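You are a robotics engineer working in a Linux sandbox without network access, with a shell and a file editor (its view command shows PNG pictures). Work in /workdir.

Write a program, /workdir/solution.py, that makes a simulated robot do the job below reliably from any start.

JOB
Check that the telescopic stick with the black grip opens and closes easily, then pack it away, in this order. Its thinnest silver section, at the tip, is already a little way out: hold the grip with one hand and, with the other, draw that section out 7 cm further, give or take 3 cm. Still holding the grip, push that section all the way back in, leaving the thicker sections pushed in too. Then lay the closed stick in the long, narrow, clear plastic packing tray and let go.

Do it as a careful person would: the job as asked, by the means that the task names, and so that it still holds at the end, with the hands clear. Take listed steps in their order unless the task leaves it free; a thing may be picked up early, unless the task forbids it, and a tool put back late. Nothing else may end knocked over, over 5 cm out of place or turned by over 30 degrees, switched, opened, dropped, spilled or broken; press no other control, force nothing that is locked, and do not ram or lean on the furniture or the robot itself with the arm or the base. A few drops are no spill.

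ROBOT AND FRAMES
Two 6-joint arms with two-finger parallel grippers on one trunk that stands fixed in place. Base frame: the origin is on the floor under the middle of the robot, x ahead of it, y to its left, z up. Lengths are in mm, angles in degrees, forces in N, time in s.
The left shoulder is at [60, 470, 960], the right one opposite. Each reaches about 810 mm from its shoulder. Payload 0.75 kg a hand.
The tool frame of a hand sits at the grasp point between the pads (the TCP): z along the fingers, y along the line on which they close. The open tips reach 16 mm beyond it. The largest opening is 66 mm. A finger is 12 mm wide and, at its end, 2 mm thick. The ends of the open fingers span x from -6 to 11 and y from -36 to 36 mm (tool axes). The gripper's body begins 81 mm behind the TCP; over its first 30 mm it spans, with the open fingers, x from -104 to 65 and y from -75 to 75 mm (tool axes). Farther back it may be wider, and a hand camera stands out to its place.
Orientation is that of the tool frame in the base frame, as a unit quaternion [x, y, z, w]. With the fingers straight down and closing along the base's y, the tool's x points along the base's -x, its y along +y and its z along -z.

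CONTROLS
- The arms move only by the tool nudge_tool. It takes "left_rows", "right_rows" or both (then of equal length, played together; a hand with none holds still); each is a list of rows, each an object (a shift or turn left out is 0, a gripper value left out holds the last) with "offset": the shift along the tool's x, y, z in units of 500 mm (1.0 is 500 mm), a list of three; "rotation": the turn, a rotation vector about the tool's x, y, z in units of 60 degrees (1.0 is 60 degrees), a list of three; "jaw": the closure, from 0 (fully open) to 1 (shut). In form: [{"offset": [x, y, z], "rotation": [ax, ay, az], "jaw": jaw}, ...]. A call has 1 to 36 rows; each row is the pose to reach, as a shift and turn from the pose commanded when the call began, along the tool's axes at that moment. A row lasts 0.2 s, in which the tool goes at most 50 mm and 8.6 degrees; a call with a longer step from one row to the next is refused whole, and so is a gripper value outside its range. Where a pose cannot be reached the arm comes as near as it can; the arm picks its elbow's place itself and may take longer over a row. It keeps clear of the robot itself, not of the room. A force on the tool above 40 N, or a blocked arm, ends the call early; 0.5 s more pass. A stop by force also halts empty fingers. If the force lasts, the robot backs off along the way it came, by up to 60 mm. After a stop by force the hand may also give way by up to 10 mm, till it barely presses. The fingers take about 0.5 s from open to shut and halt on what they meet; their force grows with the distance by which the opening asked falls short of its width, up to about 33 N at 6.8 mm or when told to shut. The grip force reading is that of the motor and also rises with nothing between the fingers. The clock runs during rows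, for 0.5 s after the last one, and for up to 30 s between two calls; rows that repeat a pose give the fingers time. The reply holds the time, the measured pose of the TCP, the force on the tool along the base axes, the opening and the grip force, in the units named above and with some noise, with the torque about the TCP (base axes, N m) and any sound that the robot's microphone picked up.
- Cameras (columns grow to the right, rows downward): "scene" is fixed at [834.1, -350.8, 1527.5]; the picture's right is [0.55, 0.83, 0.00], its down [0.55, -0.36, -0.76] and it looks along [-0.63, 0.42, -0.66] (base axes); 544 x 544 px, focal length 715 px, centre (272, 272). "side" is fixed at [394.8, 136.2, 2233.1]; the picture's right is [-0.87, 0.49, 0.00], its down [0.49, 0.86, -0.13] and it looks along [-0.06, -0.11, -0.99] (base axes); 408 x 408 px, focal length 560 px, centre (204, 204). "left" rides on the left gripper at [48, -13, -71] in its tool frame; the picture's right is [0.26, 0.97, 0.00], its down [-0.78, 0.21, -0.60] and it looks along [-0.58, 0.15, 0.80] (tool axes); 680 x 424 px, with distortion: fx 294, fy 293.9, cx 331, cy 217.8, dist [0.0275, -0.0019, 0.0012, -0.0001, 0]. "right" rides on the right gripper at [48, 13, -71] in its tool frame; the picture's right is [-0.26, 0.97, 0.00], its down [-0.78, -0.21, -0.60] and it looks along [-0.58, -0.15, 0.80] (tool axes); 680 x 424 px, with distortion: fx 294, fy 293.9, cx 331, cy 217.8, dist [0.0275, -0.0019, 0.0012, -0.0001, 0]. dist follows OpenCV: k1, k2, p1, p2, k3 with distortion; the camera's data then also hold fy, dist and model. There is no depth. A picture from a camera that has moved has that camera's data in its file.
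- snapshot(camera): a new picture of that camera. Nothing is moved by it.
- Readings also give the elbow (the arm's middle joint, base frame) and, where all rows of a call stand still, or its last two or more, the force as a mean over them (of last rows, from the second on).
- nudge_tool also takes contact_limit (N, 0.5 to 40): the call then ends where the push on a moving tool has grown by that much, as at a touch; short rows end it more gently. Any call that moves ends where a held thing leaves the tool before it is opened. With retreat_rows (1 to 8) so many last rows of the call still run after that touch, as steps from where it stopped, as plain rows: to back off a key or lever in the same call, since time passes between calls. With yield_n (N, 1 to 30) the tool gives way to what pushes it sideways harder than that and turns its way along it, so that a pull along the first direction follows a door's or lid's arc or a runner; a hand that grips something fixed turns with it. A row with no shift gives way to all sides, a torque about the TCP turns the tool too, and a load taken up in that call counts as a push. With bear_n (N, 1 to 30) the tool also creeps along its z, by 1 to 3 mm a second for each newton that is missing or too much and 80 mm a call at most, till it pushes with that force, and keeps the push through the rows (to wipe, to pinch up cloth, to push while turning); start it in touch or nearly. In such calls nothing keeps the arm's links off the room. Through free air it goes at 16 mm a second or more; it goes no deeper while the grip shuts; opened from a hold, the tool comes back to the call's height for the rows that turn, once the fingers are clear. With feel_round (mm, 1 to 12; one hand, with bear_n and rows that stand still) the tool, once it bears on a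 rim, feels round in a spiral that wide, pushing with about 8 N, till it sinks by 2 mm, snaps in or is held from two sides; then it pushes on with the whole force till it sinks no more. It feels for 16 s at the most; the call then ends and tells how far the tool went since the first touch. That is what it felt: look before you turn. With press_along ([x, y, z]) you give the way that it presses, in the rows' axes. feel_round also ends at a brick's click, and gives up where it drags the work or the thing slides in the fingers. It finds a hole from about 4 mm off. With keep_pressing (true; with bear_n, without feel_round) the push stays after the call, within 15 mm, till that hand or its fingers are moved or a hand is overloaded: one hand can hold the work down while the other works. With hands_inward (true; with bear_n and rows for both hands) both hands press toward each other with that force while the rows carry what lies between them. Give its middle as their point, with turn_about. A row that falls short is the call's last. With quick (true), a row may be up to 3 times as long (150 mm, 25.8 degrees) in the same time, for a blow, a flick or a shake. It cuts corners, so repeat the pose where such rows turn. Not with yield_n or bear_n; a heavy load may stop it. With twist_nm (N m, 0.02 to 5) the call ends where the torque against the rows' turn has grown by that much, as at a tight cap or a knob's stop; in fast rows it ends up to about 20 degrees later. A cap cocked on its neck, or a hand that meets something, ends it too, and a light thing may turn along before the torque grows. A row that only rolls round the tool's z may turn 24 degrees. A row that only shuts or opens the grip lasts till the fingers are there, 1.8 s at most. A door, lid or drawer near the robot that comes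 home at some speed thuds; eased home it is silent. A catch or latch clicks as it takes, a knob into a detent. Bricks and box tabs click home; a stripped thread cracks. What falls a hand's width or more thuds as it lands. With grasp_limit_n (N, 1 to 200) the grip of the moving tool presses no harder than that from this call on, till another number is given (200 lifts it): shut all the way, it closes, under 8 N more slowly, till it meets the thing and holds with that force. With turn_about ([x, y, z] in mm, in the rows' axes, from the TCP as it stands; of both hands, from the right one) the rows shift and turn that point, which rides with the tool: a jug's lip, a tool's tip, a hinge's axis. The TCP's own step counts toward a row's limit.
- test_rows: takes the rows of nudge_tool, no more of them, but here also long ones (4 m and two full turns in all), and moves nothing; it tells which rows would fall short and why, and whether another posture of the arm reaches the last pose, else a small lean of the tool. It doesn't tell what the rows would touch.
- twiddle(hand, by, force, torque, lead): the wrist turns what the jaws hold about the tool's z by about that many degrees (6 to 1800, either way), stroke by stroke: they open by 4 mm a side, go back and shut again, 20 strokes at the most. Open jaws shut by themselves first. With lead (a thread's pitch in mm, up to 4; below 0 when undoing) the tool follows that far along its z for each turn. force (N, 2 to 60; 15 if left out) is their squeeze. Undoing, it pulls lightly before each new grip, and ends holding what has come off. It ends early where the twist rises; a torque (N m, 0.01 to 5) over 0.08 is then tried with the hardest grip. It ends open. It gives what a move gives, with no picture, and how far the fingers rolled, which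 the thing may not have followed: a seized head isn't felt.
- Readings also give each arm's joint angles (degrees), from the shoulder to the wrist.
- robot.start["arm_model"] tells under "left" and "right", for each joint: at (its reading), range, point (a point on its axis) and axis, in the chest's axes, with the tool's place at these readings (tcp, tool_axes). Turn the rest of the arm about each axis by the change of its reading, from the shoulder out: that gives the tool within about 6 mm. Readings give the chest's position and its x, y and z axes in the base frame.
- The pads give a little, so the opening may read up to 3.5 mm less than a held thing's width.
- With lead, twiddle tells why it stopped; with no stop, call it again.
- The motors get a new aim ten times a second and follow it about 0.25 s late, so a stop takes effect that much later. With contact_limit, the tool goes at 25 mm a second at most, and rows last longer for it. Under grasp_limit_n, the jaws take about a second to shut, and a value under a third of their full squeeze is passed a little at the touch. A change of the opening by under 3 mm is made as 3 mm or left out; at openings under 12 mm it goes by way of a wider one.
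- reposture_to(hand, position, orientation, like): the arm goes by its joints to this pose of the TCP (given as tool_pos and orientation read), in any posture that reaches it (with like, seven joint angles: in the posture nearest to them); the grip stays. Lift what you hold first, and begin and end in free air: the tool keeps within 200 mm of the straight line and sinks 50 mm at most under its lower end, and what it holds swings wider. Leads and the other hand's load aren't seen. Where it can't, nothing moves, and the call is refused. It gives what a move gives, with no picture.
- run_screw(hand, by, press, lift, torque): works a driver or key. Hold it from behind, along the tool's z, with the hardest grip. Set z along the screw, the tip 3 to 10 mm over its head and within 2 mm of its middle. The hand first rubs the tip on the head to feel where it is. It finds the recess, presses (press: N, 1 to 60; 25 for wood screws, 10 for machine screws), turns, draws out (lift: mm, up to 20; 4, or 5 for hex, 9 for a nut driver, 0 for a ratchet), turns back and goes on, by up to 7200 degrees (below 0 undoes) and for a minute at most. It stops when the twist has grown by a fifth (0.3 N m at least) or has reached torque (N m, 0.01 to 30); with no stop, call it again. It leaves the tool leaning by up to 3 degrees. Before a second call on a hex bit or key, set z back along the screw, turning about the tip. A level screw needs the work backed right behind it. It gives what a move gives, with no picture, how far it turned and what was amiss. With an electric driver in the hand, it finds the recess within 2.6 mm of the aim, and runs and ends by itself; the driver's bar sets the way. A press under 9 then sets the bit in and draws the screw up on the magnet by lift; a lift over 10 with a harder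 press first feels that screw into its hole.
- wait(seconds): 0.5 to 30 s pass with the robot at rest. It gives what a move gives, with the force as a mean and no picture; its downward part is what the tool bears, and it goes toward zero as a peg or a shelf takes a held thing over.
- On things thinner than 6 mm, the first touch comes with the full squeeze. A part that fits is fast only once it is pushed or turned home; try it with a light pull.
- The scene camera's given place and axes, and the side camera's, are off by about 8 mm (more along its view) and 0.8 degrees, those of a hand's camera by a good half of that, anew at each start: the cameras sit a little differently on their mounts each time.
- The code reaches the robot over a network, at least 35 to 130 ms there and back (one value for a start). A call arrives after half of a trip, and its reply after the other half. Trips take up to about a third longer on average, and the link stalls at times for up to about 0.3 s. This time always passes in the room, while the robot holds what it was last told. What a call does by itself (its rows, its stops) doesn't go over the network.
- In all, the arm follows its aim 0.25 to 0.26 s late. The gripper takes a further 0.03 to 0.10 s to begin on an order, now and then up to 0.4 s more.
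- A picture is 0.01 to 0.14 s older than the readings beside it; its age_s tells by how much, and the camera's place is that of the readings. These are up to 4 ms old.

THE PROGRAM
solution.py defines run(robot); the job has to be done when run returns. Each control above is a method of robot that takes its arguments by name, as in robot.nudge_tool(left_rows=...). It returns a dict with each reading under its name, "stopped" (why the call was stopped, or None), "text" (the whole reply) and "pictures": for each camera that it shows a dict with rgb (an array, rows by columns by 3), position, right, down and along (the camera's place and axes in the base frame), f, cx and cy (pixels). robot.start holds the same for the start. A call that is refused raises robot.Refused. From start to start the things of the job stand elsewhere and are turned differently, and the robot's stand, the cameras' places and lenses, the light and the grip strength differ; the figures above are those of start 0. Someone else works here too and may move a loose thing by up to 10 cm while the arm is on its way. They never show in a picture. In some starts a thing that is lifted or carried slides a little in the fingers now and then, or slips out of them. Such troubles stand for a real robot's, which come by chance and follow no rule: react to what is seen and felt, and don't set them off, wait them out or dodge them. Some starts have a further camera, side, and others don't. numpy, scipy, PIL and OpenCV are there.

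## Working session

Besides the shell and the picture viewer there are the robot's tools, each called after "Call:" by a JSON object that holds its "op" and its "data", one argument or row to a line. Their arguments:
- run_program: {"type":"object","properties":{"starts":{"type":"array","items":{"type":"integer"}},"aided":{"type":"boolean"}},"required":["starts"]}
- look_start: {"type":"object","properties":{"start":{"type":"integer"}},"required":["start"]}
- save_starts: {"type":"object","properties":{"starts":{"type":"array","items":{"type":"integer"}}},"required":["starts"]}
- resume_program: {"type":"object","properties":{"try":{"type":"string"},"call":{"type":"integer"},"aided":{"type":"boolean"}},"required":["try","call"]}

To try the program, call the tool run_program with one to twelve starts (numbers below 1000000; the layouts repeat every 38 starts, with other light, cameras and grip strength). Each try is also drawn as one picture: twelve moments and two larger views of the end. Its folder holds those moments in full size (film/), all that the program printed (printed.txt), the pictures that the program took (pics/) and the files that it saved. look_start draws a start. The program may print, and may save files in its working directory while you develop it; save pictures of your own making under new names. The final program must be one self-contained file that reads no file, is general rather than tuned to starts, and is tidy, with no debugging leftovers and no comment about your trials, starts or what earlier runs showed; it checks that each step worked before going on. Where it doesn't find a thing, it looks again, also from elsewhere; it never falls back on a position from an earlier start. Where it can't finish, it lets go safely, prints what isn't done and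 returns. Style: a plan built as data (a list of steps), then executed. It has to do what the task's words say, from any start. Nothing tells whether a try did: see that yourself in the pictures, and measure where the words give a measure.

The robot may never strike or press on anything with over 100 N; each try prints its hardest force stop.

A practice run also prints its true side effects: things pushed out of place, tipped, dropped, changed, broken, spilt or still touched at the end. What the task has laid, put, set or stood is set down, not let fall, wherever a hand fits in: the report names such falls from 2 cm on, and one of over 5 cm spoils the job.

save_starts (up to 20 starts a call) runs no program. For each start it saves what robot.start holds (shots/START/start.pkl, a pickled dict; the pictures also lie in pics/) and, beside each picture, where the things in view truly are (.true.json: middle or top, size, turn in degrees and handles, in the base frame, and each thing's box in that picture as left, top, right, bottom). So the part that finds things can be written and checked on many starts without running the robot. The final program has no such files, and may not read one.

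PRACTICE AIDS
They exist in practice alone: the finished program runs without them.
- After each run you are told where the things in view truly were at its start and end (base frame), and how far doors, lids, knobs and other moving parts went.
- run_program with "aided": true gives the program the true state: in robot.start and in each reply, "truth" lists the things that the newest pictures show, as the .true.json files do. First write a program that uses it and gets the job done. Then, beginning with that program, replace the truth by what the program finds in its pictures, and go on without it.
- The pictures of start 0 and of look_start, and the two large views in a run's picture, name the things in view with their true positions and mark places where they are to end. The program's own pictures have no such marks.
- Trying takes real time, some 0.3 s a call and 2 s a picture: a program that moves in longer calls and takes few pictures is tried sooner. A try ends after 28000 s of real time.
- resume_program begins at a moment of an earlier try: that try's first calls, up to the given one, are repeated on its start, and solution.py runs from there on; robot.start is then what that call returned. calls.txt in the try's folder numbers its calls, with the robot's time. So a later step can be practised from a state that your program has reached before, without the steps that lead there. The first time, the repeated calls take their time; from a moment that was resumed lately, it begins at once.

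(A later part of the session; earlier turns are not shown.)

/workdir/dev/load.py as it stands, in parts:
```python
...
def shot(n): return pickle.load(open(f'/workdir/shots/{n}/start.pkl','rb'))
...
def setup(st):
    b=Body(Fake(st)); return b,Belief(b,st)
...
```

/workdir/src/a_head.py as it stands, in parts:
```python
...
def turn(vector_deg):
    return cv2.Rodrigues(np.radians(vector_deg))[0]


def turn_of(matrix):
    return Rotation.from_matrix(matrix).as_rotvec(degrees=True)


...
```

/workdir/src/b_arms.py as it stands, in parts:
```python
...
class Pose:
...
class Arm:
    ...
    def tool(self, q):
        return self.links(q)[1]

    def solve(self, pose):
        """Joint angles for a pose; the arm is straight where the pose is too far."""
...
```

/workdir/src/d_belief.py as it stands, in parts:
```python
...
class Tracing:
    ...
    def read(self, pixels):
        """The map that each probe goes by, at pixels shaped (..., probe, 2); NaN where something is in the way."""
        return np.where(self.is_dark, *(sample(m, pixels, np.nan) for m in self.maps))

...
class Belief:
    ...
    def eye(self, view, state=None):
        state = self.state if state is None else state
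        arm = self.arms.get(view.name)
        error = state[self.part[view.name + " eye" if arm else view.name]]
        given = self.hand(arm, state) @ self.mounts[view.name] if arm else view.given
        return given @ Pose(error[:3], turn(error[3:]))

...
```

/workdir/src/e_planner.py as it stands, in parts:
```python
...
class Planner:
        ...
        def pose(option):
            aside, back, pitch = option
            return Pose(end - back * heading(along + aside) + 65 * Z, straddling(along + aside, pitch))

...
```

View /workdir/runs/009_start8/film.png

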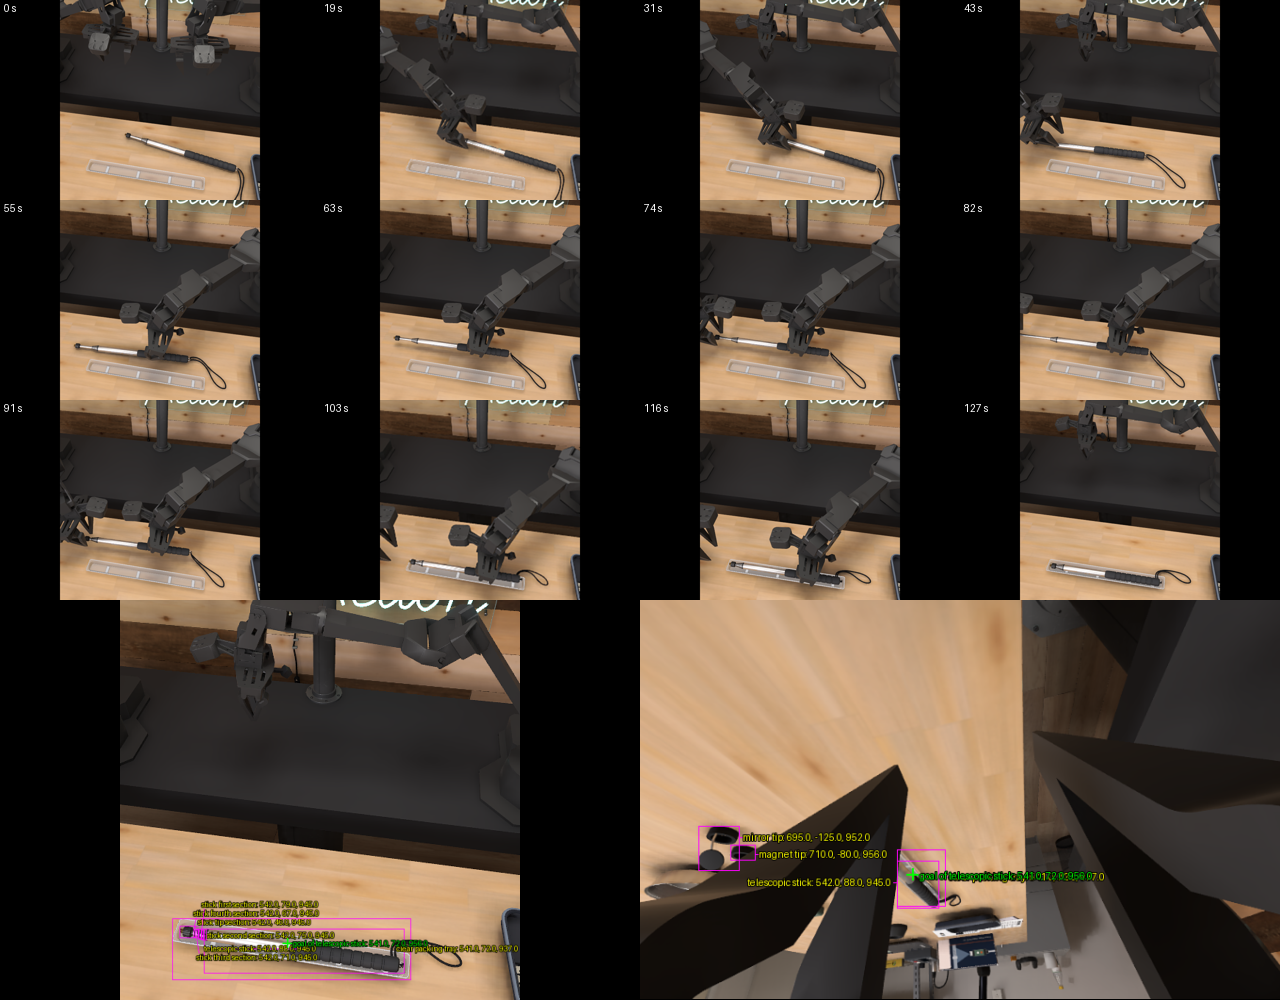

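```bash
cd /workdir && cat > dev/calls.py <<'EOF'
exec(open('/workdir/dev/load.py').read())
run,h,a,b=sys.argv[1],sys.argv[2],int(sys.argv[3]),int(sys.argv[4])
log=pickle.load(open(f'/workdir/runs/{run}/log.pkl','rb')); B,bel=setup(log[0][-1]); arm=getattr(B,h)
for i,(n,k,r) in enumerate(log):
    if h+'_tool_pos' not in r: continue
    q0=arm.joints; p0=arm.pose; arm.read(r)
    if a<=i<=b:
        rows=k.get(h+'_rows'); s=''
        if rows: s=f"rows{len(rows)} cmd{p0.R@np.array(rows[-1]['offset'])*500} jaw{rows[-1].get('jaw')}"
        F=np.array(r[h+'_ft_force'])
        print(i,r['time_s'],arm.pose.p,'q',arm.joints[:3],'F',F,f'{np.linalg.norm(F):.0f}','w',arm.width,s,(r['stopped'] or '')[:18])
EOF
python3 dev/calls.py 009_start8 left 1 4;python3 dev/calls.py 009_start8 left 68 175 | cut -c1-190; python3 - <<'EOF'
import pickle
log=pickle.load(open('/workdir/runs/009_start8/log.pkl','rb'))
print(log[134][2]['text'][:900])
EOF
```

```text
1 4.4 [ 303.3  182.7 1131.4] q [49.7  5.7 69.1] F [-0.6  0.4 -1.7] 2 w 66.1  
2 8.4 [ 362.1    8.1 1015.3] q [56.9 37.4 42.8] F [-11.2  19.3  -6.2] 23 w 66.1 rows17 cmd[  58.9 -178.1 -117.5] jawNone 
3 9.3 [348.9 -10.4 999. ] q [58.4 41.4 38.6] F [-17.4  27.7 -10.4] 34 w 66.1 rows2 cmd[-14.7 -17.  -17.2] jawNone 
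4 10.3 [361.8   1.4 995.5] q [57.3 40.6 40.6] F [ 19.3 -31.8   8.7] 38 w 66.1 rows2 cmd[14.7 17.1 17.3] jawNone 
69 60.4 [477.6  88.8 953.7] q [38.1 38.3 54. ] F [ 15.4 -13.1   0.2] 20 w 20.3 rows2 cmd[0. 0. 0.] jaw1.0 
70 61.5 [478.1  88.4 975.5] q [38.1 38.2 50. ] F [ -3.3   2.5 -10.8] 12 w 20.3 rows2 cmd[ 1.7 -1.2 29.2] jawNone 
71 62.2 [470.8  89.5 970.6] q [38.3 37.9 51.4] F [ 25.6 -20.8   1.1] 33 w 20.3 rows1 cmd[-13.2  -0.   -7.1] jawNone 
72 63.0 [470.2  88.2 975.9] q [38.4 37.2 51.8] F [ 26.  -21.6   3.2] 34 w 20.3 rows1 cmd[ 2.2 -1.5  5.3] jawNone 
77 65.8 [470.1  87.9 976.4] q [38.5 36.9 52.1] F [ 18.  -13.1   0. ] 22 w 20.3  
78 66.9 [470.   87.8 976.7] q [38.5 36.9 52. ] F [ 16.7 -12.4  -0.1] 21 w 20.3  
79 67.7 [470.   87.8 976.9] q [38.5 37.  52. ] F [ 17.4 -12.1  -0.7] 21 w 20.3  
80 68.4 [470.1  87.9 977.3] q [38.5 37.  51.9] F [ 16.8 -11.4  -0.5] 20 w 20.3  
84 70.2 [470.1  87.8 977.8] q [38.5 36.9 52. ] F [ 14.8 -10.9  -1.6] 18 w 20.3  
85 70.9 [469.7  87.8 977.9] q [38.5 36.8 52.1] F [ 14.8 -10.3  -0.7] 18 w 20.3  
86 71.7 [469.7  87.8 978.1] q [38.5 36.8 52.1] F [ 14.1 -10.4  -0.1] 18 w 20.3  
90 73.2 [469.8  87.8 978.5] q [38.6 36.7 52.2] F [14.2 -8.7 -0.6] 17 w 20.3  
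91 74.0 [469.8  87.7 978.7] q [38.6 36.7 52.1] F [12.5 -9.8 -1.2] 16 w 20.3  
95 75.7 [469.7  88.  979.1] q [38.5 36.6 52.2] F [ 22.3 -16.2   3.2] 28 w 20.3  
96 78.4 [466.9  84.5 979.7] q [38.9 36.7 52. ] F [ 12.7 -11.9  -0.2] 17 w 20.3  
97 79.6 [468.   86.2 979.6] q [38.7 36.6 52.2] F [ 13.6 -10.9  -1.6] 18 w 20.3  
102 81.1 [468.   86.4 979.9] q [38.8 36.4 52.4] F [11.1 -9.9 -1.1] 15 w 20.3  
103 81.9 [468.1  86.4 980. ] q [38.8 36.4 52.4] F [ 11.1 -10.1  -1.1] 15 w 20.3  
107 83.6 [468.3  86.8 980.4] q [38.7 36.4 52.3] F [10.2 -8.8 -1.9] 14 w 20.3  
108 87.4 [471.5  90.4 981.2] q [38.3 36.3 52.4] F [10.  -5.6 -1.8] 12 w 20.3  
109 88.5 [470.3  89.2 981.6] q [38.5 36.3 52.3] F [10.3 -7.8 -1.9] 13 w 20.3  
114 90.0 [470.2  89.1 981.9] q [38.5 36.3 52.3] F [ 9.7 -7.2 -2.2] 12 w 20.3  
115 90.8 [470.1  89.  982.1] q [38.5 36.3 52.2] F [ 9.7 -5.9 -2.2] 12 w 20.3  
119 92.5 [470.1  88.9 982.4] q [38.5 36.3 52.1] F [ 9.5 -6.7 -2.1] 12 w 20.3  
120 93.5 [473.   92.4 982.2] q [38.1 36.1 52.4] F [10.  -3.2 -1.4] 11 w 20.3  
121 94.6 [470.1  89.  982.7] q [38.5 36.1 52.3] F [ 7.7 -5.7 -2.1] 10 w 20.3  
126 96.3 [470.   88.9 983. ] q [38.5 36.1 52.3] F [ 6.8 -5.8 -1.7] 9 w 20.3  
127 97.4 [469.9  88.9 983.2] q [38.5 36.1 52.3] F [ 6.4 -4.6 -1.9] 8 w 20.3  
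132 98.9 [469.7  88.7 983.6] q [38.5 36.  52.4] F [-6.8  6.2 -7.9] 12 w 20.3 rows1 cmd[-0.  -0.  -3.5] jawNone 
133 100.5 [543.9 124.4 966.7] q [31.6 50.  29.8] F [-31.3  17.7 -10. ] 37 w 20.3 rows5 cmd[ 76.5  38.8 -27.1] jawNone 
134 101.5 [540.7 124.3 978.7] q [32.  47.7 32. ] F [ 6.1 -5.9  5.6] 10 w 20.3 rows1 cmd[-6.2 -1.5 37.4] jawNone stopped in row 1 (
135 102.6 [544. 127. 965.] q [31.6 49.7 30.6] F [-18.1  11.5  -4.5] 22 w 20.3 rows1 cmd[  3.4   1.9 -10.4] jawNone 
136 103.3 [541.2 124.1 973.9] q [32.  49.1 30.1] F [  1.   -0.3 -10. ] 10 w 20.3 rows1 cmd[-6.5 -4.1 39.1] jawNone 
137 104.5 [541.7 125.8 987.6] q [31.8 47.7 30.2] F [-27.5  17.8 -12.2] 35 w 20.3 rows1 cmd[3.5 4.4 6.4] jawNone stopped in row 1 (
138 105.5 [542.  125.  966.6] q [31.9 48.7 32.3] F [-22.3  15.2  -7.3] 28 w 20.3 rows1 cmd[ -0.9  -2.2 -26.4] jawNone 
139 106.5 [542.8 125.3 986.8] q [31.8 48.2 29.5] F [ -0.3   0.1 -10.8] 11 w 20.3 rows2 cmd[-0.7  0.8 51.7] jawNone 
140 107.2 [542.  125.  985.1] q [31.8 47.6 30.9] F [ 28.4 -17.5   6. ] 34 w 20.3 rows1 cmd[ -1.7  -0.  -13.5] jawNone 
141 108.0 [541.9 124.5 977.1] q [31.9 48.5 30.8] F [-11.6   8.1  -2.2] 14 w 20.3 rows1 cmd[  1.6  -0.7 -28.7] jawNone 
150 110.5 [543.6 127.  964.7] q [31.5 48.2 33.7] F [-27.9  16.8 -11.3] 34 w 20.3 rows2 cmd[ 1.6  4.6 13.4] jawNone stopped in row 2 (
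151 111.2 [542.5 124.3 957.9] q [31.8 47.8 35.7] F [ 28.8 -18.7   2.7] 34 w 20.3 rows1 cmd[-3.  -3.8 13.9] jawNone 
152 112.0 [543.6 124.7 966.3] q [31.7 47.3 35.2] F [ 2.4 -2.7 -8.8] 10 w 20.3 rows1 cmd[ 4.   2.9 15.9] jawNone 
157 113.8 [539.8 125.8 966.6] q [31.8 46.5 36.6] F [-9.5  4.9 -2.8] 11 w 20.3 rows1 cmd[-6.9 -1.9 -8.1] jawNone stopped in row 1 (
158 114.5 [541.8 124.7 959.5] q [31.8 47.3 36.3] F [-19.2  11.8  -4. ] 23 w 20.3 rows1 cmd[  3.1  -1.7 -12.9] jawNone 
159 115.3 [543.3 124.7 965.7] q [31.8 47.5 34.9] F [ -2.7   1.2 -10.8] 11 w 20.3 rows1 cmd[-0.8 -0.  37.2] jawNone 
160 116.0 [542.8 124.8 965.6] q [31.7 47.1 35.6] F [ 31.  -19.1   3. ] 37 w 20.3 rows1 cmd[-2.4  0.5 -7.2] jawNone 
165 117.6 [542.4 124.9 968.8] q [31.7 47.  35.3] F [-25.   15.6  -9.7] 31 w 29.3 rows2 cmd[0. 0. 0.] jaw0.556060606060606 stopped in row 2 (
166 118.5 [542.4 125.  973.8] q [31.7 47.6 33.1] F [-29.5  18.2  -9. ] 36 w 29.3 rows1 cmd[ 0.7 -0.4  0.6] jawNone 
171 121.5 [542.7 125.  974.3] q [31.7 47.8 32.7] F [-23.3  15.2  -6.1] 28 w 29.3  
172 122.3 [542.8 125.  982.1] q [31.7 48.8 29.1] F [-28.9  17.8 -10.2] 35 w 29.3 rows1 cmd[-0.1  0.1  8.8] jawNone 
173 126.7 [ 105.1  -80.5 1008.8] q [85.8 37.8 43.3] F [  3.  -32.9   6.5] 34 w 29.3 rows19 cmd[-439.  -201.2   48.7] jawNone 
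time_s: 101.5
left_tool_pos: [540.7, 124.3, 978.7]
left_orientation: [0.758, 0.64, -0.066, 0.111]
left_ft_force: [6.1, -5.9, 5.6]
left_wrist_torque: [0.22, 0.39, -0.09]
left_gripper_width: 20.3
left_grasp_force: 31.0
left_joint angles: [32.0, 47.8, 0.0, 31.8, 11.1, 90.5, -66.6]
left_elbow: [281.9, 330.9, 1117.0]
right_tool_pos: [542.2, -127.2, 1014.7]
right_orientation: [-0.674, 0.692, 0.177, 0.19]
right_ft_force: [-21.0, -11.4, -9.4]
right_wrist_torque: [0.1, -0.34, -0.15]
right_gripper_width: 44.1
right_grasp_force: 0.1
right_joint angles: [27.0, 39.8, 0.0, 43.5, 26.0, 81.6, -61.9]
right_elbow: [272.2, -361.8, 1152.8]
left joints allow a turn about the tool's z of: [100.0, -240.0]
chest position: [-0.0, 0.0, 960.1]
chest axes: [[1.0, 0.0, 0.0], [0.0, 1.0, 0.0], [0.0, 0.0, 1.0]]
stops so far: 1, the hardest at 40 N
stopped in row 1 (left hand): the force on the tool passed its limit at 
```

```bash
cd /workdir && python3 - <<'EOF'
exec(open('/workdir/dev/load.py').read())
for d in sorted(glob.glob('runs/00[5-9]*')):
    try: log=pickle.load(open(d+'/log.pkl','rb'))
    except Exception as e: continue
    B,bel=setup(log[0][-1]); s=d
    for h in ('left','right'):
        arm=getattr(B,h); rec=[]
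        for e in log:
            r=e[-1]
            if h+'_tool_pos' in r: arm.read(r); rec.append((np.linalg.norm(r[h+'_ft_force']),arm.joints[2]))
        rec.sort(reverse=True); s+=f' | {h} '+' '.join(f'{f:.0f}@{q:.0f}' for f,q in rec[:4])
    print(s,sum(bool(e[-1].get('stopped')) for e in log))
EOF
```

```text
runs/005_start29 | left 30@53 30@52 30@52 29@54 | right 25@59 22@20 21@83 20@83 0
runs/006_start21 | left 34@38 33@38 33@42 33@41 | right 19@89 19@89 18@94 18@89 0
runs/006_start28 | left 36@41 36@40 36@40 36@40 | right 20@89 19@92 19@89 19@95 0
runs/007_start2 | left 36@35 36@39 35@40 35@38 | right 33@26 26@60 21@61 19@79 0
runs/007_start24 | left 39@39 38@39 38@40 38@39 | right 30@43 24@59 24@61 18@79 0
runs/008_start11 | left 34@28 31@27 29@28 17@42 | right 15@92 15@82 15@82 15@82 0
runs/008_start20 | left 33@30 32@30 32@28 30@28 | right 19@92 18@82 17@82 17@82 0
runs/008_start23 | left 34@29 33@26 33@27 32@27 | right 18@91 14@82 14@82 13@92 0
runs/008_start25 | left 33@30 31@29 31@29 21@42 | right 16@82 16@92 13@82 13@82 0
runs/008_start30 | left 34@29 30@28 29@28 27@28 | right 19@92 18@82 17@82 16@82 0
runs/008_start31 | left 29@29 21@41 13@29 13@29 | right 18@91 18@82 17@83 17@82 0
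runs/009_start8 | left 38@41 37@30 37@36 36@33 | right 39@36 36@44 35@45 34@41 5
```

```bash
cd /workdir && cat > dev/lag.py <<'EOF'
exec(open('/workdir/dev/load.py').read())
np.set_printoptions(precision=2,suppress=True,linewidth=200,sign=' ',floatmode='fixed')
run,h=sys.argv[1],sys.argv[2]; a,b=int(sys.argv[3]),int(sys.argv[4])
log=pickle.load(open(f'/workdir/runs/{run}/log.pkl','rb')); B,bel=setup(log[0][-1]); arm=getattr(B,h); cmd=arm.pose
for i,(n,k,r) in enumerate(log):
    if h+'_tool_pos' not in r: continue
    q0=arm.joints; arm.read(r); rows=k.get(h+'_rows')
    if rows:
        cmd=cmd@Pose(np.array(rows[-1]['offset'])*500.,turn(np.array(rows[-1]['rotation'])*60.))
        if r['stopped']: cmd=arm.pose
        if a<=i<=b and 'jaw' not in rows[-1]: print(i,'q',arm.joints[1:3].round(),'dq',(arm.joints-q0)[[0,1,2,4]],'cmd-q',(arm.solve(cmd)-arm.joints),f"F{np.linalg.norm(r[h+'_ft_force']):.0f}",'STOP'*bool(r['stopped']))
EOF
python3 dev/lag.py 009_start8 left 0 200; python3 dev/lag.py 009_start8 right 0 45
```

```text
2 q [ 37.00  43.00] dq [  7.19  31.71 -26.34 -13.65] cmd-q [ 0.13  0.53 -0.62  0.14 -0.20 -0.42] F23 
3 q [ 41.00  39.00] dq [ 1.52  4.05 -4.23  1.59] cmd-q [ 0.12  0.55 -0.55  0.30  0.32  0.26] F34 
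4 q [ 41.00  41.00] dq [-1.09 -0.80  2.09 -0.81] cmd-q [-0.29 -2.70  1.47  0.17 -0.92 -0.28] F38 
5 q [ 37.00  44.00] dq [28.16 -3.16  3.07 -1.89] cmd-q [-0.08 -2.10 -0.35  0.53  0.12  0.43] F8 
48 q [ 40.00  49.00] dq [-45.79   2.77   5.86  -8.63] cmd-q [-0.09 -0.13  0.96  0.19 -0.61 -0.45] F8 
50 q [ 37.00  49.00] dq [ 0.54 -2.32  0.32 -0.10] cmd-q [ 0.28 -2.64  0.72 -0.27 -0.64  0.08] F7 
51 q [ 38.00  48.00] dq [-0.12  0.96 -1.57  0.25] cmd-q [-0.11 -0.07  0.72 -0.26 -0.93 -0.05] F31 
52 q [ 37.00  50.00] dq [ 0.23 -0.95  2.11 -0.56] cmd-q [ 0.12 -2.54  1.17  0.16 -0.63 -0.38] F34 
56 q [ 39.00  46.00] dq [-2.35  2.05 -4.04  3.58] cmd-q [-0.14  0.39 -0.25  0.09  0.12 -0.22] F31 
61 q [ 39.00  50.00] dq [ 0.20 -0.68  4.69 -3.71] cmd-q [ 0.33 -2.56  1.19 -0.42 -0.90 -0.06] F34 
65 q [ 38.00  54.00] dq [-0.07 -0.48  3.76 -3.84] cmd-q [-0.13 -2.10  0.46 -0.19 -0.25  0.07] F7 
70 q [ 38.00  50.00] dq [-0.00 -0.10 -3.96  3.70] cmd-q [-0.02 -2.17 -0.62 -0.20  0.22  0.32] F12 
71 q [ 38.00  51.00] dq [ 0.18 -0.33  1.44  0.43] cmd-q [ 0.44 -2.77  0.85 -0.14 -0.19  0.08] F33 
72 q [ 37.00  52.00] dq [ 0.18 -0.73  0.36 -0.52] cmd-q [ 0.30 -2.65  0.68 -0.21 -0.67  0.58] F34 
132 q [ 36.00  52.00] dq [ 0.02 -0.10  0.11 -0.11] cmd-q [ 0.20 -1.53  0.79  0.13 -0.85 -0.39] F12 
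133 q [ 50.00  30.00] dq [ -6.92  14.00 -22.60   9.50] cmd-q [ 0.00 -0.32  0.30 -0.39 -0.46 -0.36] F37 
134 q [ 48.00  32.00] dq [ 0.38 -2.37  2.22 -1.00] cmd-q [ 0.00  0.00  0.00  0.00  0.00  0.00] F10 STOP
135 q [ 50.00  31.00] dq [-0.40  2.08 -1.43  0.83] cmd-q [ 0.03 -0.05 -0.51  0.10  0.20  0.19] F22 
136 q [ 49.00  30.00] dq [ 0.36 -0.62 -0.48  0.49] cmd-q [ 0.32 -3.99  1.44  0.06 -1.01 -0.26] F10 
137 q [ 48.00  30.00] dq [-0.18 -1.41  0.16 -0.08] cmd-q [ 0.00  0.00  0.00  0.00  0.00  0.00] F35 STOP
138 q [ 49.00  32.00] dq [ 0.08  1.00  2.02 -1.54] cmd-q [ 0.18  0.98 -0.90 -0.03  0.73 -0.01] F28 
139 q [ 48.00  30.00] dq [-0.02 -0.54 -2.74  1.73] cmd-q [ 0.17 -1.71 -1.57  0.14  0.89  0.22] F11 
140 q [ 48.00  31.00] dq [ 0.01 -0.55  1.40 -0.86] cmd-q [ 0.17 -1.21 -0.33  0.22  0.38 -0.04] F34 
141 q [ 48.00  31.00] dq [ 0.03  0.84 -0.13  0.12] cmd-q [ 0.13  1.48 -1.64  0.16  1.00  0.38] F14 
150 q [ 48.00  34.00] dq [-0.35 -0.28  2.90 -2.11] cmd-q [ 0.00  0.00  0.00  0.00  0.00  0.00] F34 STOP
151 q [ 48.00  36.00] dq [ 0.32 -0.39  2.05 -1.81] cmd-q [ 0.12 -2.10  0.21  0.22  0.01  0.17] F34 
152 q [ 47.00  35.00] dq [-0.13 -0.52 -0.53  0.23] cmd-q [-0.26 -2.16 -1.05  0.26  0.71  0.29] F10 
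157 q [ 46.00  37.00] dq [ 0.04 -0.81  1.43 -0.06] cmd-q [ 0.00  0.00  0.00  0.00  0.00  0.00] F11 STOP
158 q [ 47.00  36.00] dq [ 0.05  0.89 -0.34 -0.38] cmd-q [-0.02  1.30 -1.39  0.01  0.75  0.25] F23 
159 q [ 47.00  35.00] dq [-0.06  0.15 -1.43  0.78] cmd-q [ 0.02 -2.02 -0.76  0.27  0.44  0.26] F11 
160 q [ 47.00  36.00] dq [-0.03 -0.39  0.79 -0.49] cmd-q [ 0.09 -1.98  0.45  0.26 -0.01  0.13] F37 
166 q [ 48.00  33.00] dq [ 0.02  0.67 -2.25  1.75] cmd-q [-0.02  1.84 -2.74  0.07  1.83  0.36] F36 
172 q [ 49.00  29.00] dq [ 0.01  1.07 -3.56  2.55] cmd-q [-0.01  1.75 -2.66  0.12  1.76  0.19] F35 
173 q [ 38.00  43.00] dq [ 54.11 -11.04  14.16  -0.40] cmd-q [-0.37 -2.24 -0.26  1.16  0.90  0.14] F34 
1 q [  1.00  92.00] dq [-41.58 -29.41  60.46 -37.64] cmd-q [ 0.33 -1.09  0.24 -0.27 -0.28  0.21] F18 
3 q [  3.00  89.00] dq [ 1.09  2.39 -3.26  1.87] cmd-q [ 0.79  0.68 -0.70 -0.57 -0.11  0.98] F17 
4 q [  1.00  92.00] dq [-1.15 -2.24  3.12 -1.66] cmd-q [ 0.52 -1.11  0.24 -0.94 -0.48  0.59] F18 
8 q [ 49.00  33.00] dq [ 31.42  48.27 -58.89 -11.41] cmd-q [ 0.27  0.64 -0.43 -0.39 -0.48  0.52] F34 
10 q [ 49.00  36.00] dq [-0.29 -0.84  3.06 -1.03] cmd-q [-0.08 -2.23  0.70  0.21 -0.67 -0.14] F39 
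11 q [ 47.00  36.00] dq [ 0.13 -1.49  0.49 -1.05] cmd-q [ 0.22 -1.62 -0.87  0.18  0.14  0.22] F9 
16 q [ 47.00  41.00] dq [ 0.02  0.02  5.52 -5.16] cmd-q [ 0.24 -2.36  0.94  0.21 -0.66 -0.01] F34 
17 q [ 46.00  41.00] dq [ 0.03 -0.84  0.42 -0.47] cmd-q [ 0.28 -2.27  0.90  0.02 -0.81 -0.08] F34 
21 q [ 46.00  44.00] dq [ 0.05 -0.10  2.53 -2.56] cmd-q [ 0.25 -2.22  1.27  0.18 -1.07 -0.42] F36 
22 q [ 46.00  45.00] dq [ 0.01 -0.12  1.07 -0.88] cmd-q [ 0.20 -2.09  0.63 -0.06 -0.49 -0.07] F35 
23 q [ 46.00  44.00] dq [-0.11 -0.09 -0.77  0.55] cmd-q [-0.09 -0.12 -0.09 -0.03 -0.12  0.31] F26 
24 q [ 46.00  45.00] dq [ 0.11 -0.12  0.82 -0.19] cmd-q [ 0.22  0.22  0.09 -0.04  0.10  0.09] F11 
25 q [ 46.00  44.00] dq [-0.08  0.12 -1.05  0.36] cmd-q [-0.09  0.42 -0.40 -0.23 -0.05  0.44] F31 
29 q [ 46.00  44.00] dq [-0.01  0.15  0.30 -0.15] cmd-q [-0.09  0.37  0.73  0.40 -0.45  0.05] F10 
34 q [ 46.00  44.00] dq [-0.06  0.03 -0.40  0.56] cmd-q [ 0.05  0.13 -1.02 -0.23  0.33  0.50] F31 
35 q [ 46.00  42.00] dq [ 0.35 -0.08 -1.72  1.50] cmd-q [ 0.12 -1.60 -0.09  0.24 -0.57  0.12] F6 
36 q [ 46.00  44.00] dq [-0.27  0.07  1.73 -1.60] cmd-q [-0.25 -1.60 -0.08  0.46 -0.17 -0.12] F19 
37 q [ 46.00  43.00] dq [-0.07 -0.12 -1.37  1.15] cmd-q [-0.21 -1.51 -0.39  0.33 -0.27 -0.21] F17 
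38 q [ 46.00  43.00] dq [ 0.04  0.12  0.59 -0.46] cmd-q [ 0.16  0.29  0.31  0.25 -0.51 -0.06] F4 
39 q [ 30.00  74.00] dq [-16.40 -16.64  30.72  -1.87] cmd-q [-0.22 -1.98  0.25  0.22  0.24 -0.34] F24 
40 q [ 30.00  74.00] dq [-0.22 -0.19 -0.52  0.86] cmd-q [ 0.02 -2.18 -0.62 -0.44 -0.06  0.12] F11 
41 q [ 30.00  74.00] dq [ 0.33  0.02  0.37 -0.91] cmd-q [ 0.27 -0.32  0.53 -0.15 -0.61 -0.08] F10 
43 q [ 28.00  70.00] dq [ 0.05 -1.52 -4.27  4.70] cmd-q [ 0.25 -1.88 -0.44 -0.64  0.09  0.64] F9 
```

```bash
cd /workdir && cat > dev/leadfit.py <<'EOF'
exec(open('/workdir/dev/load.py').read())
np.set_printoptions(precision=3,suppress=True,linewidth=200)
def jac(arm,q):
    P=arm.tool(q); J=np.zeros((6,6))
    for k in range(6):
        Q=arm.tool(q+1e-3*np.eye(6)[k]); J[:3,k]=(Q.p-P.p)/1000/np.radians(1e-3); J[3:,k]=turn_of(Q.R@P.R.T)/1e-3
    return J
D=[]
for d in sys.argv[1:]:
  log=pickle.load(open(d+'/log.pkl','rb')); B,bel=setup(log[0][-1])
  for h in ('left','right'):
    arm=getattr(B,h); cmd=arm.pose
    for i,e in enumerate(log):
        n,k,r=e
        if h+'_tool_pos' not in r: continue
        q0=arm.joints; arm.read(r); rows=k.get(h+'_rows')
        if r.get('stopped') or 'out of reach' in r.get('text',''): break
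        if rows: cmd=cmd@Pose(np.array(rows[-1].get('offset',[0,0,0]))*500.,turn(np.array(rows[-1].get('rotation',[0,0,0]))*60.))
        if i and arm.width>25: D.append((d,h,arm.joints,arm.solve(cmd)-arm.joints,jac(arm,arm.joints),np.r_[r[h+'_ft_force'],r[h+'_wrist_torque']],arm.joints-q0))
print(len(D))
def tau(J,w,lam): return np.linalg.solve(J,(J@J.T+lam**2*np.eye(6))@w)
for lam in (0,0.01,0.02,0.03,0.04,0.05):
    T=np.array([tau(x[4],x[5],lam) for x in D]); L=np.array([x[3] for x in D]); Q=np.array([x[2] for x in D]); s=f'{lam}'
    grp=sorted({x[:2] for x in D}); G=np.array([[x[:2]==g for g in grp] for x in D],float)
    for j in range(6):
        A=np.c_[T[:,j],np.sin(np.radians(Q[:,1])),G]; c=np.linalg.lstsq(A,L[:,j],rcond=None)[0]
        s+=f' | k{c[0]:.2f} g{c[1]:.2f} rms{np.std(A@c-L[:,j]):.2f}/{np.std(L[:,j]):.2f}'
    print(s)
pickle.dump(D,open('/tmp/D.pkl','wb'))
EOF
python3 dev/leadfit.py runs/009_start8 runs/007_start2 runs/007_start24 runs/006*
```

```text
285
0 | k-0.04 g-0.23 rms0.18/0.32 | k0.24 g-0.56 rms0.85/1.10 | k-0.06 g-0.34 rms0.62/0.83 | k-0.04 g0.88 rms0.28/0.59 | k0.02 g0.21 rms0.42/0.46 | k-2.95 g-0.42 rms0.23/0.34
0.01 | k-0.04 g-0.23 rms0.18/0.32 | k0.24 g-0.56 rms0.85/1.10 | k-0.06 g-0.34 rms0.62/0.83 | k-0.04 g0.88 rms0.28/0.59 | k0.02 g0.21 rms0.42/0.46 | k-2.98 g-0.42 rms0.23/0.34
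0.02 | k-0.04 g-0.23 rms0.18/0.32 | k0.24 g-0.56 rms0.86/1.10 | k-0.06 g-0.34 rms0.62/0.83 | k-0.04 g0.88 rms0.28/0.59 | k0.02 g0.21 rms0.42/0.46 | k-2.91 g-0.44 rms0.23/0.34
0.03 | k-0.04 g-0.23 rms0.18/0.32 | k0.24 g-0.55 rms0.87/1.10 | k-0.06 g-0.34 rms0.62/0.83 | k-0.04 g0.88 rms0.28/0.59 | k0.02 g0.21 rms0.42/0.46 | k-2.46 g-0.45 rms0.23/0.34
0.04 | k-0.04 g-0.23 rms0.18/0.32 | k0.24 g-0.54 rms0.88/1.10 | k-0.06 g-0.35 rms0.62/0.83 | k-0.04 g0.88 rms0.28/0.59 | k0.02 g0.21 rms0.42/0.46 | k-1.73 g-0.44 rms0.24/0.34
0.05 | k-0.04 g-0.23 rms0.18/0.32 | k0.24 g-0.53 rms0.89/1.10 | k-0.06 g-0.35 rms0.62/0.83 | k-0.05 g0.88 rms0.28/0.59 | k0.02 g0.21 rms0.42/0.46 | k-1.09 g-0.44 rms0.24/0.34
```

```bash
cd /workdir && cat > /tmp/f2.py <<'EOF'
exec(open('/workdir/dev/load.py').read())
np.set_printoptions(precision=2,suppress=True,linewidth=200)
D=pickle.load(open('/tmp/D.pkl','rb')); B,_=setup(shot(0))
def wj(arm,q,back):
    f=lambda q:(lambda P:P.p-P.R[:,2]*back)(arm.tool(q))
    return np.array([(f(q+1e-3*e)-f(q))/1000/np.radians(1e-3) for e in np.eye(6)[:3]]).T
L=np.array([x[3] for x in D]); Q=np.array([x[2] for x in D])
grp=sorted({x[:2] for x in D}); G=np.array([[x[:2]==g for g in grp] for x in D],float)
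for back in (200,170):
  Js=[wj(getattr(B,x[1]),x[2],back) for x in D]
  for lam in (0,0.02,0.03,0.04,0.05,0.06,0.08):
    T=np.array([np.linalg.solve(J,(J@J.T+lam**2*np.eye(3))@x[5][:3]) for J,x in zip(Js,D)]); s=f'{back} {lam}'
    for j in range(3):
        A=np.c_[T[:,j],np.sin(np.radians(Q[:,1])),G]; c=np.linalg.lstsq(A,L[:,j],rcond=None)[0]
        s+=f' | k{c[0]:.3f} g{c[1]:.2f} rms{np.std(A@c-L[:,j]):.2f}/{np.std(L[:,j]):.2f}'
    print(s)
EOF
python3 /tmp/f2.py
```

```text
200 0 | k-0.152 g-0.24 rms0.17/0.32 | k-0.405 g-0.72 rms0.33/1.10 | k-0.233 g-0.27 rms0.61/0.83
200 0.02 | k-0.151 g-0.24 rms0.17/0.32 | k-0.398 g-0.72 rms0.32/1.10 | k-0.228 g-0.27 rms0.61/0.83
200 0.03 | k-0.150 g-0.23 rms0.17/0.32 | k-0.389 g-0.72 rms0.32/1.10 | k-0.220 g-0.27 rms0.60/0.83
200 0.04 | k-0.148 g-0.23 rms0.17/0.32 | k-0.378 g-0.73 rms0.32/1.10 | k-0.207 g-0.27 rms0.60/0.83
200 0.05 | k-0.145 g-0.23 rms0.17/0.32 | k-0.363 g-0.73 rms0.31/1.10 | k-0.189 g-0.28 rms0.60/0.83
200 0.06 | k-0.142 g-0.23 rms0.17/0.32 | k-0.347 g-0.73 rms0.31/1.10 | k-0.168 g-0.29 rms0.60/0.83
200 0.08 | k-0.134 g-0.23 rms0.17/0.32 | k-0.308 g-0.74 rms0.32/1.10 | k-0.125 g-0.31 rms0.61/0.83
170 0 | k-0.145 g-0.23 rms0.17/0.32 | k-0.492 g-0.68 rms0.41/1.10 | k-0.183 g-0.28 rms0.60/0.83
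170 0.02 | k-0.144 g-0.23 rms0.17/0.32 | k-0.486 g-0.69 rms0.40/1.10 | k-0.177 g-0.28 rms0.60/0.83
170 0.03 | k-0.143 g-0.23 rms0.17/0.32 | k-0.478 g-0.69 rms0.39/1.10 | k-0.170 g-0.29 rms0.60/0.83
170 0.04 | k-0.141 g-0.23 rms0.17/0.32 | k-0.467 g-0.70 rms0.38/1.10 | k-0.161 g-0.29 rms0.60/0.83
170 0.05 | k-0.139 g-0.23 rms0.17/0.32 | k-0.452 g-0.71 rms0.36/1.10 | k-0.149 g-0.30 rms0.61/0.83
170 0.06 | k-0.137 g-0.23 rms0.17/0.32 | k-0.434 g-0.72 rms0.35/1.10 | k-0.136 g-0.31 rms0.61/0.83
170 0.08 | k-0.130 g-0.23 rms0.17/0.32 | k-0.390 g-0.74 rms0.33/1.10 | k-0.110 g-0.32 rms0.61/0.83
```

```bash
cd /workdir && cat >> /tmp/f2.py <<'EOF'
print()
Js=[wj(getattr(B,x[1]),x[2],200) for x in D]
M=np.array([x[4][3:].T@x[5][3:] for x in D])
for lam in (0,0.03,0.05):
    T=np.array([np.linalg.solve(J,(J@J.T+lam**2*np.eye(3))@x[5][:3]) for J,x in zip(Js,D)])
    for j in range(3):
        A=np.c_[L,G]; c=np.linalg.lstsq(A,T[:,j],rcond=None)[0]; print(lam,'T',j,c[:6],f'{np.std(A@c-T[:,j]):.2f}/{np.std(T[:,j]):.2f}')
        A=np.c_[T,M[:,j],np.sin(np.radians(Q[:,1])),G]; c=np.linalg.lstsq(A,L[:,j],rcond=None)[0]; print('    L',j,c[:5],f'{np.std(A@c-L[:,j]):.2f}/{np.std(L[:,j]):.2f}')
for j in range(6):
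    A=np.c_[L,G]; c=np.linalg.lstsq(A,M[:,j],rcond=None)[0]; print('M',j,c[:6],f'{np.std(A@c-M[:,j]):.2f}/{np.std(M[:,j]):.2f}')
for g in grp:
    m=np.array([x[:2]==g for x in D]); T=np.array([J.T@x[5][:3] for J,x in zip(Js,D)])
    print(g,m.sum(),[f'{np.std(np.polyval(np.polyfit(T[m,j],L[m,j],1),T[m,j])-L[m,j]):.2f} k{np.polyfit(T[m,j],L[m,j],1)[0]:.2f}' for j in range(3)])
EOF
python3 /tmp/f2.py | tail -n +15
```

```text
0 T 0 [-0.83  0.    0.12 -0.31  0.21 -0.05] 0.33/0.36
    L 0 [-0.15  0.    0.01  0.04 -0.24] 0.17/0.32
0 T 1 [-0.73 -2.42 -0.36 -1.07  1.01  0.12] 0.63/2.42
    L 1 [-0.03 -0.39  0.01 -0.34 -0.71] 0.31/1.10
0 T 2 [-0.24  0.2  -1.87 -0.25 -1.79  0.41] 1.18/1.49
    L 2 [ 0.16  0.01 -0.2   0.18 -0.29] 0.61/0.83
0.03 T 0 [-0.83  0.    0.12 -0.31  0.22 -0.06] 0.33/0.37
    L 0 [-0.14  0.    0.01  0.05 -0.24] 0.17/0.32
0.03 T 1 [-0.73 -2.51 -0.35 -1.06  1.02  0.13] 0.66/2.52
    L 1 [-0.02 -0.38  0.02 -0.25 -0.72] 0.31/1.10
0.03 T 2 [-0.26  0.37 -1.9  -0.29 -1.8   0.39] 1.24/1.62
    L 2 [ 0.14 -0.   -0.21  0.05 -0.27] 0.60/0.83
0.05 T 0 [-0.83  0.    0.13 -0.32  0.23 -0.07] 0.34/0.37
    L 0 [-0.14  0.01  0.01  0.05 -0.24] 0.17/0.32
0.05 T 1 [-0.73 -2.68 -0.32 -1.04  1.04  0.16] 0.74/2.71
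    L 1 [-0.02 -0.35  0.01 -0.15 -0.73] 0.31/1.10
0.05 T 2 [-0.28  0.68 -1.95 -0.34 -1.82  0.36] 1.39/1.91
    L 2 [ 0.13 -0.03 -0.22 -0.12 -0.25] 0.60/0.83
M 0 [ 0.07  0.   -0.    0.09 -0.08  0.06] 0.08/0.09
M 1 [ 0.27 -0.08 -0.06  0.13 -0.32 -0.12] 0.24/0.29
M 2 [ 0.27 -0.08 -0.06  0.13 -0.32 -0.12] 0.24/0.29
M 3 [-0.08 -0.03 -0.04 -0.12 -0.02  0.08] 0.07/0.09
M 4 [ 0.26 -0.08 -0.07  0.12 -0.34 -0.13] 0.25/0.30
M 5 [-0.03 -0.   -0.   -0.04  0.   -0.05] 0.03/0.03
('runs/006_start21', 'left') 23 ['0.18 k-0.27', '0.43 k-0.42', '0.68 k-0.43']
('runs/006_start21', 'right') 23 ['0.11 k-0.27', '0.14 k-0.39', '0.20 k-0.21']
('runs/006_start28', 'left') 23 ['0.22 k-0.10', '0.48 k-0.49', '0.81 k-0.56']
('runs/006_start28', 'right') 23 ['0.18 k-0.28', '0.25 k-0.37', '0.15 k-0.23']
('runs/007_start2', 'left') 25 ['0.15 k-0.08', '0.59 k-0.36', '1.19 k0.42']
('runs/007_start2', 'right') 25 ['0.15 k-0.19', '0.39 k-0.38', '0.40 k-0.20']
('runs/007_start24', 'left') 25 ['0.15 k-0.13', '0.47 k-0.44', '0.87 k-0.35']
('runs/007_start24', 'right') 25 ['0.16 k-0.23', '0.20 k-0.36', '0.22 k-0.25']
('runs/009_start8', 'left') 39 ['0.15 k-0.08', '0.23 k-0.43', '0.35 k-0.33']
('runs/009_start8', 'right') 54 ['0.23 k0.04', '0.30 k-0.37', '0.32 k-0.21']
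```

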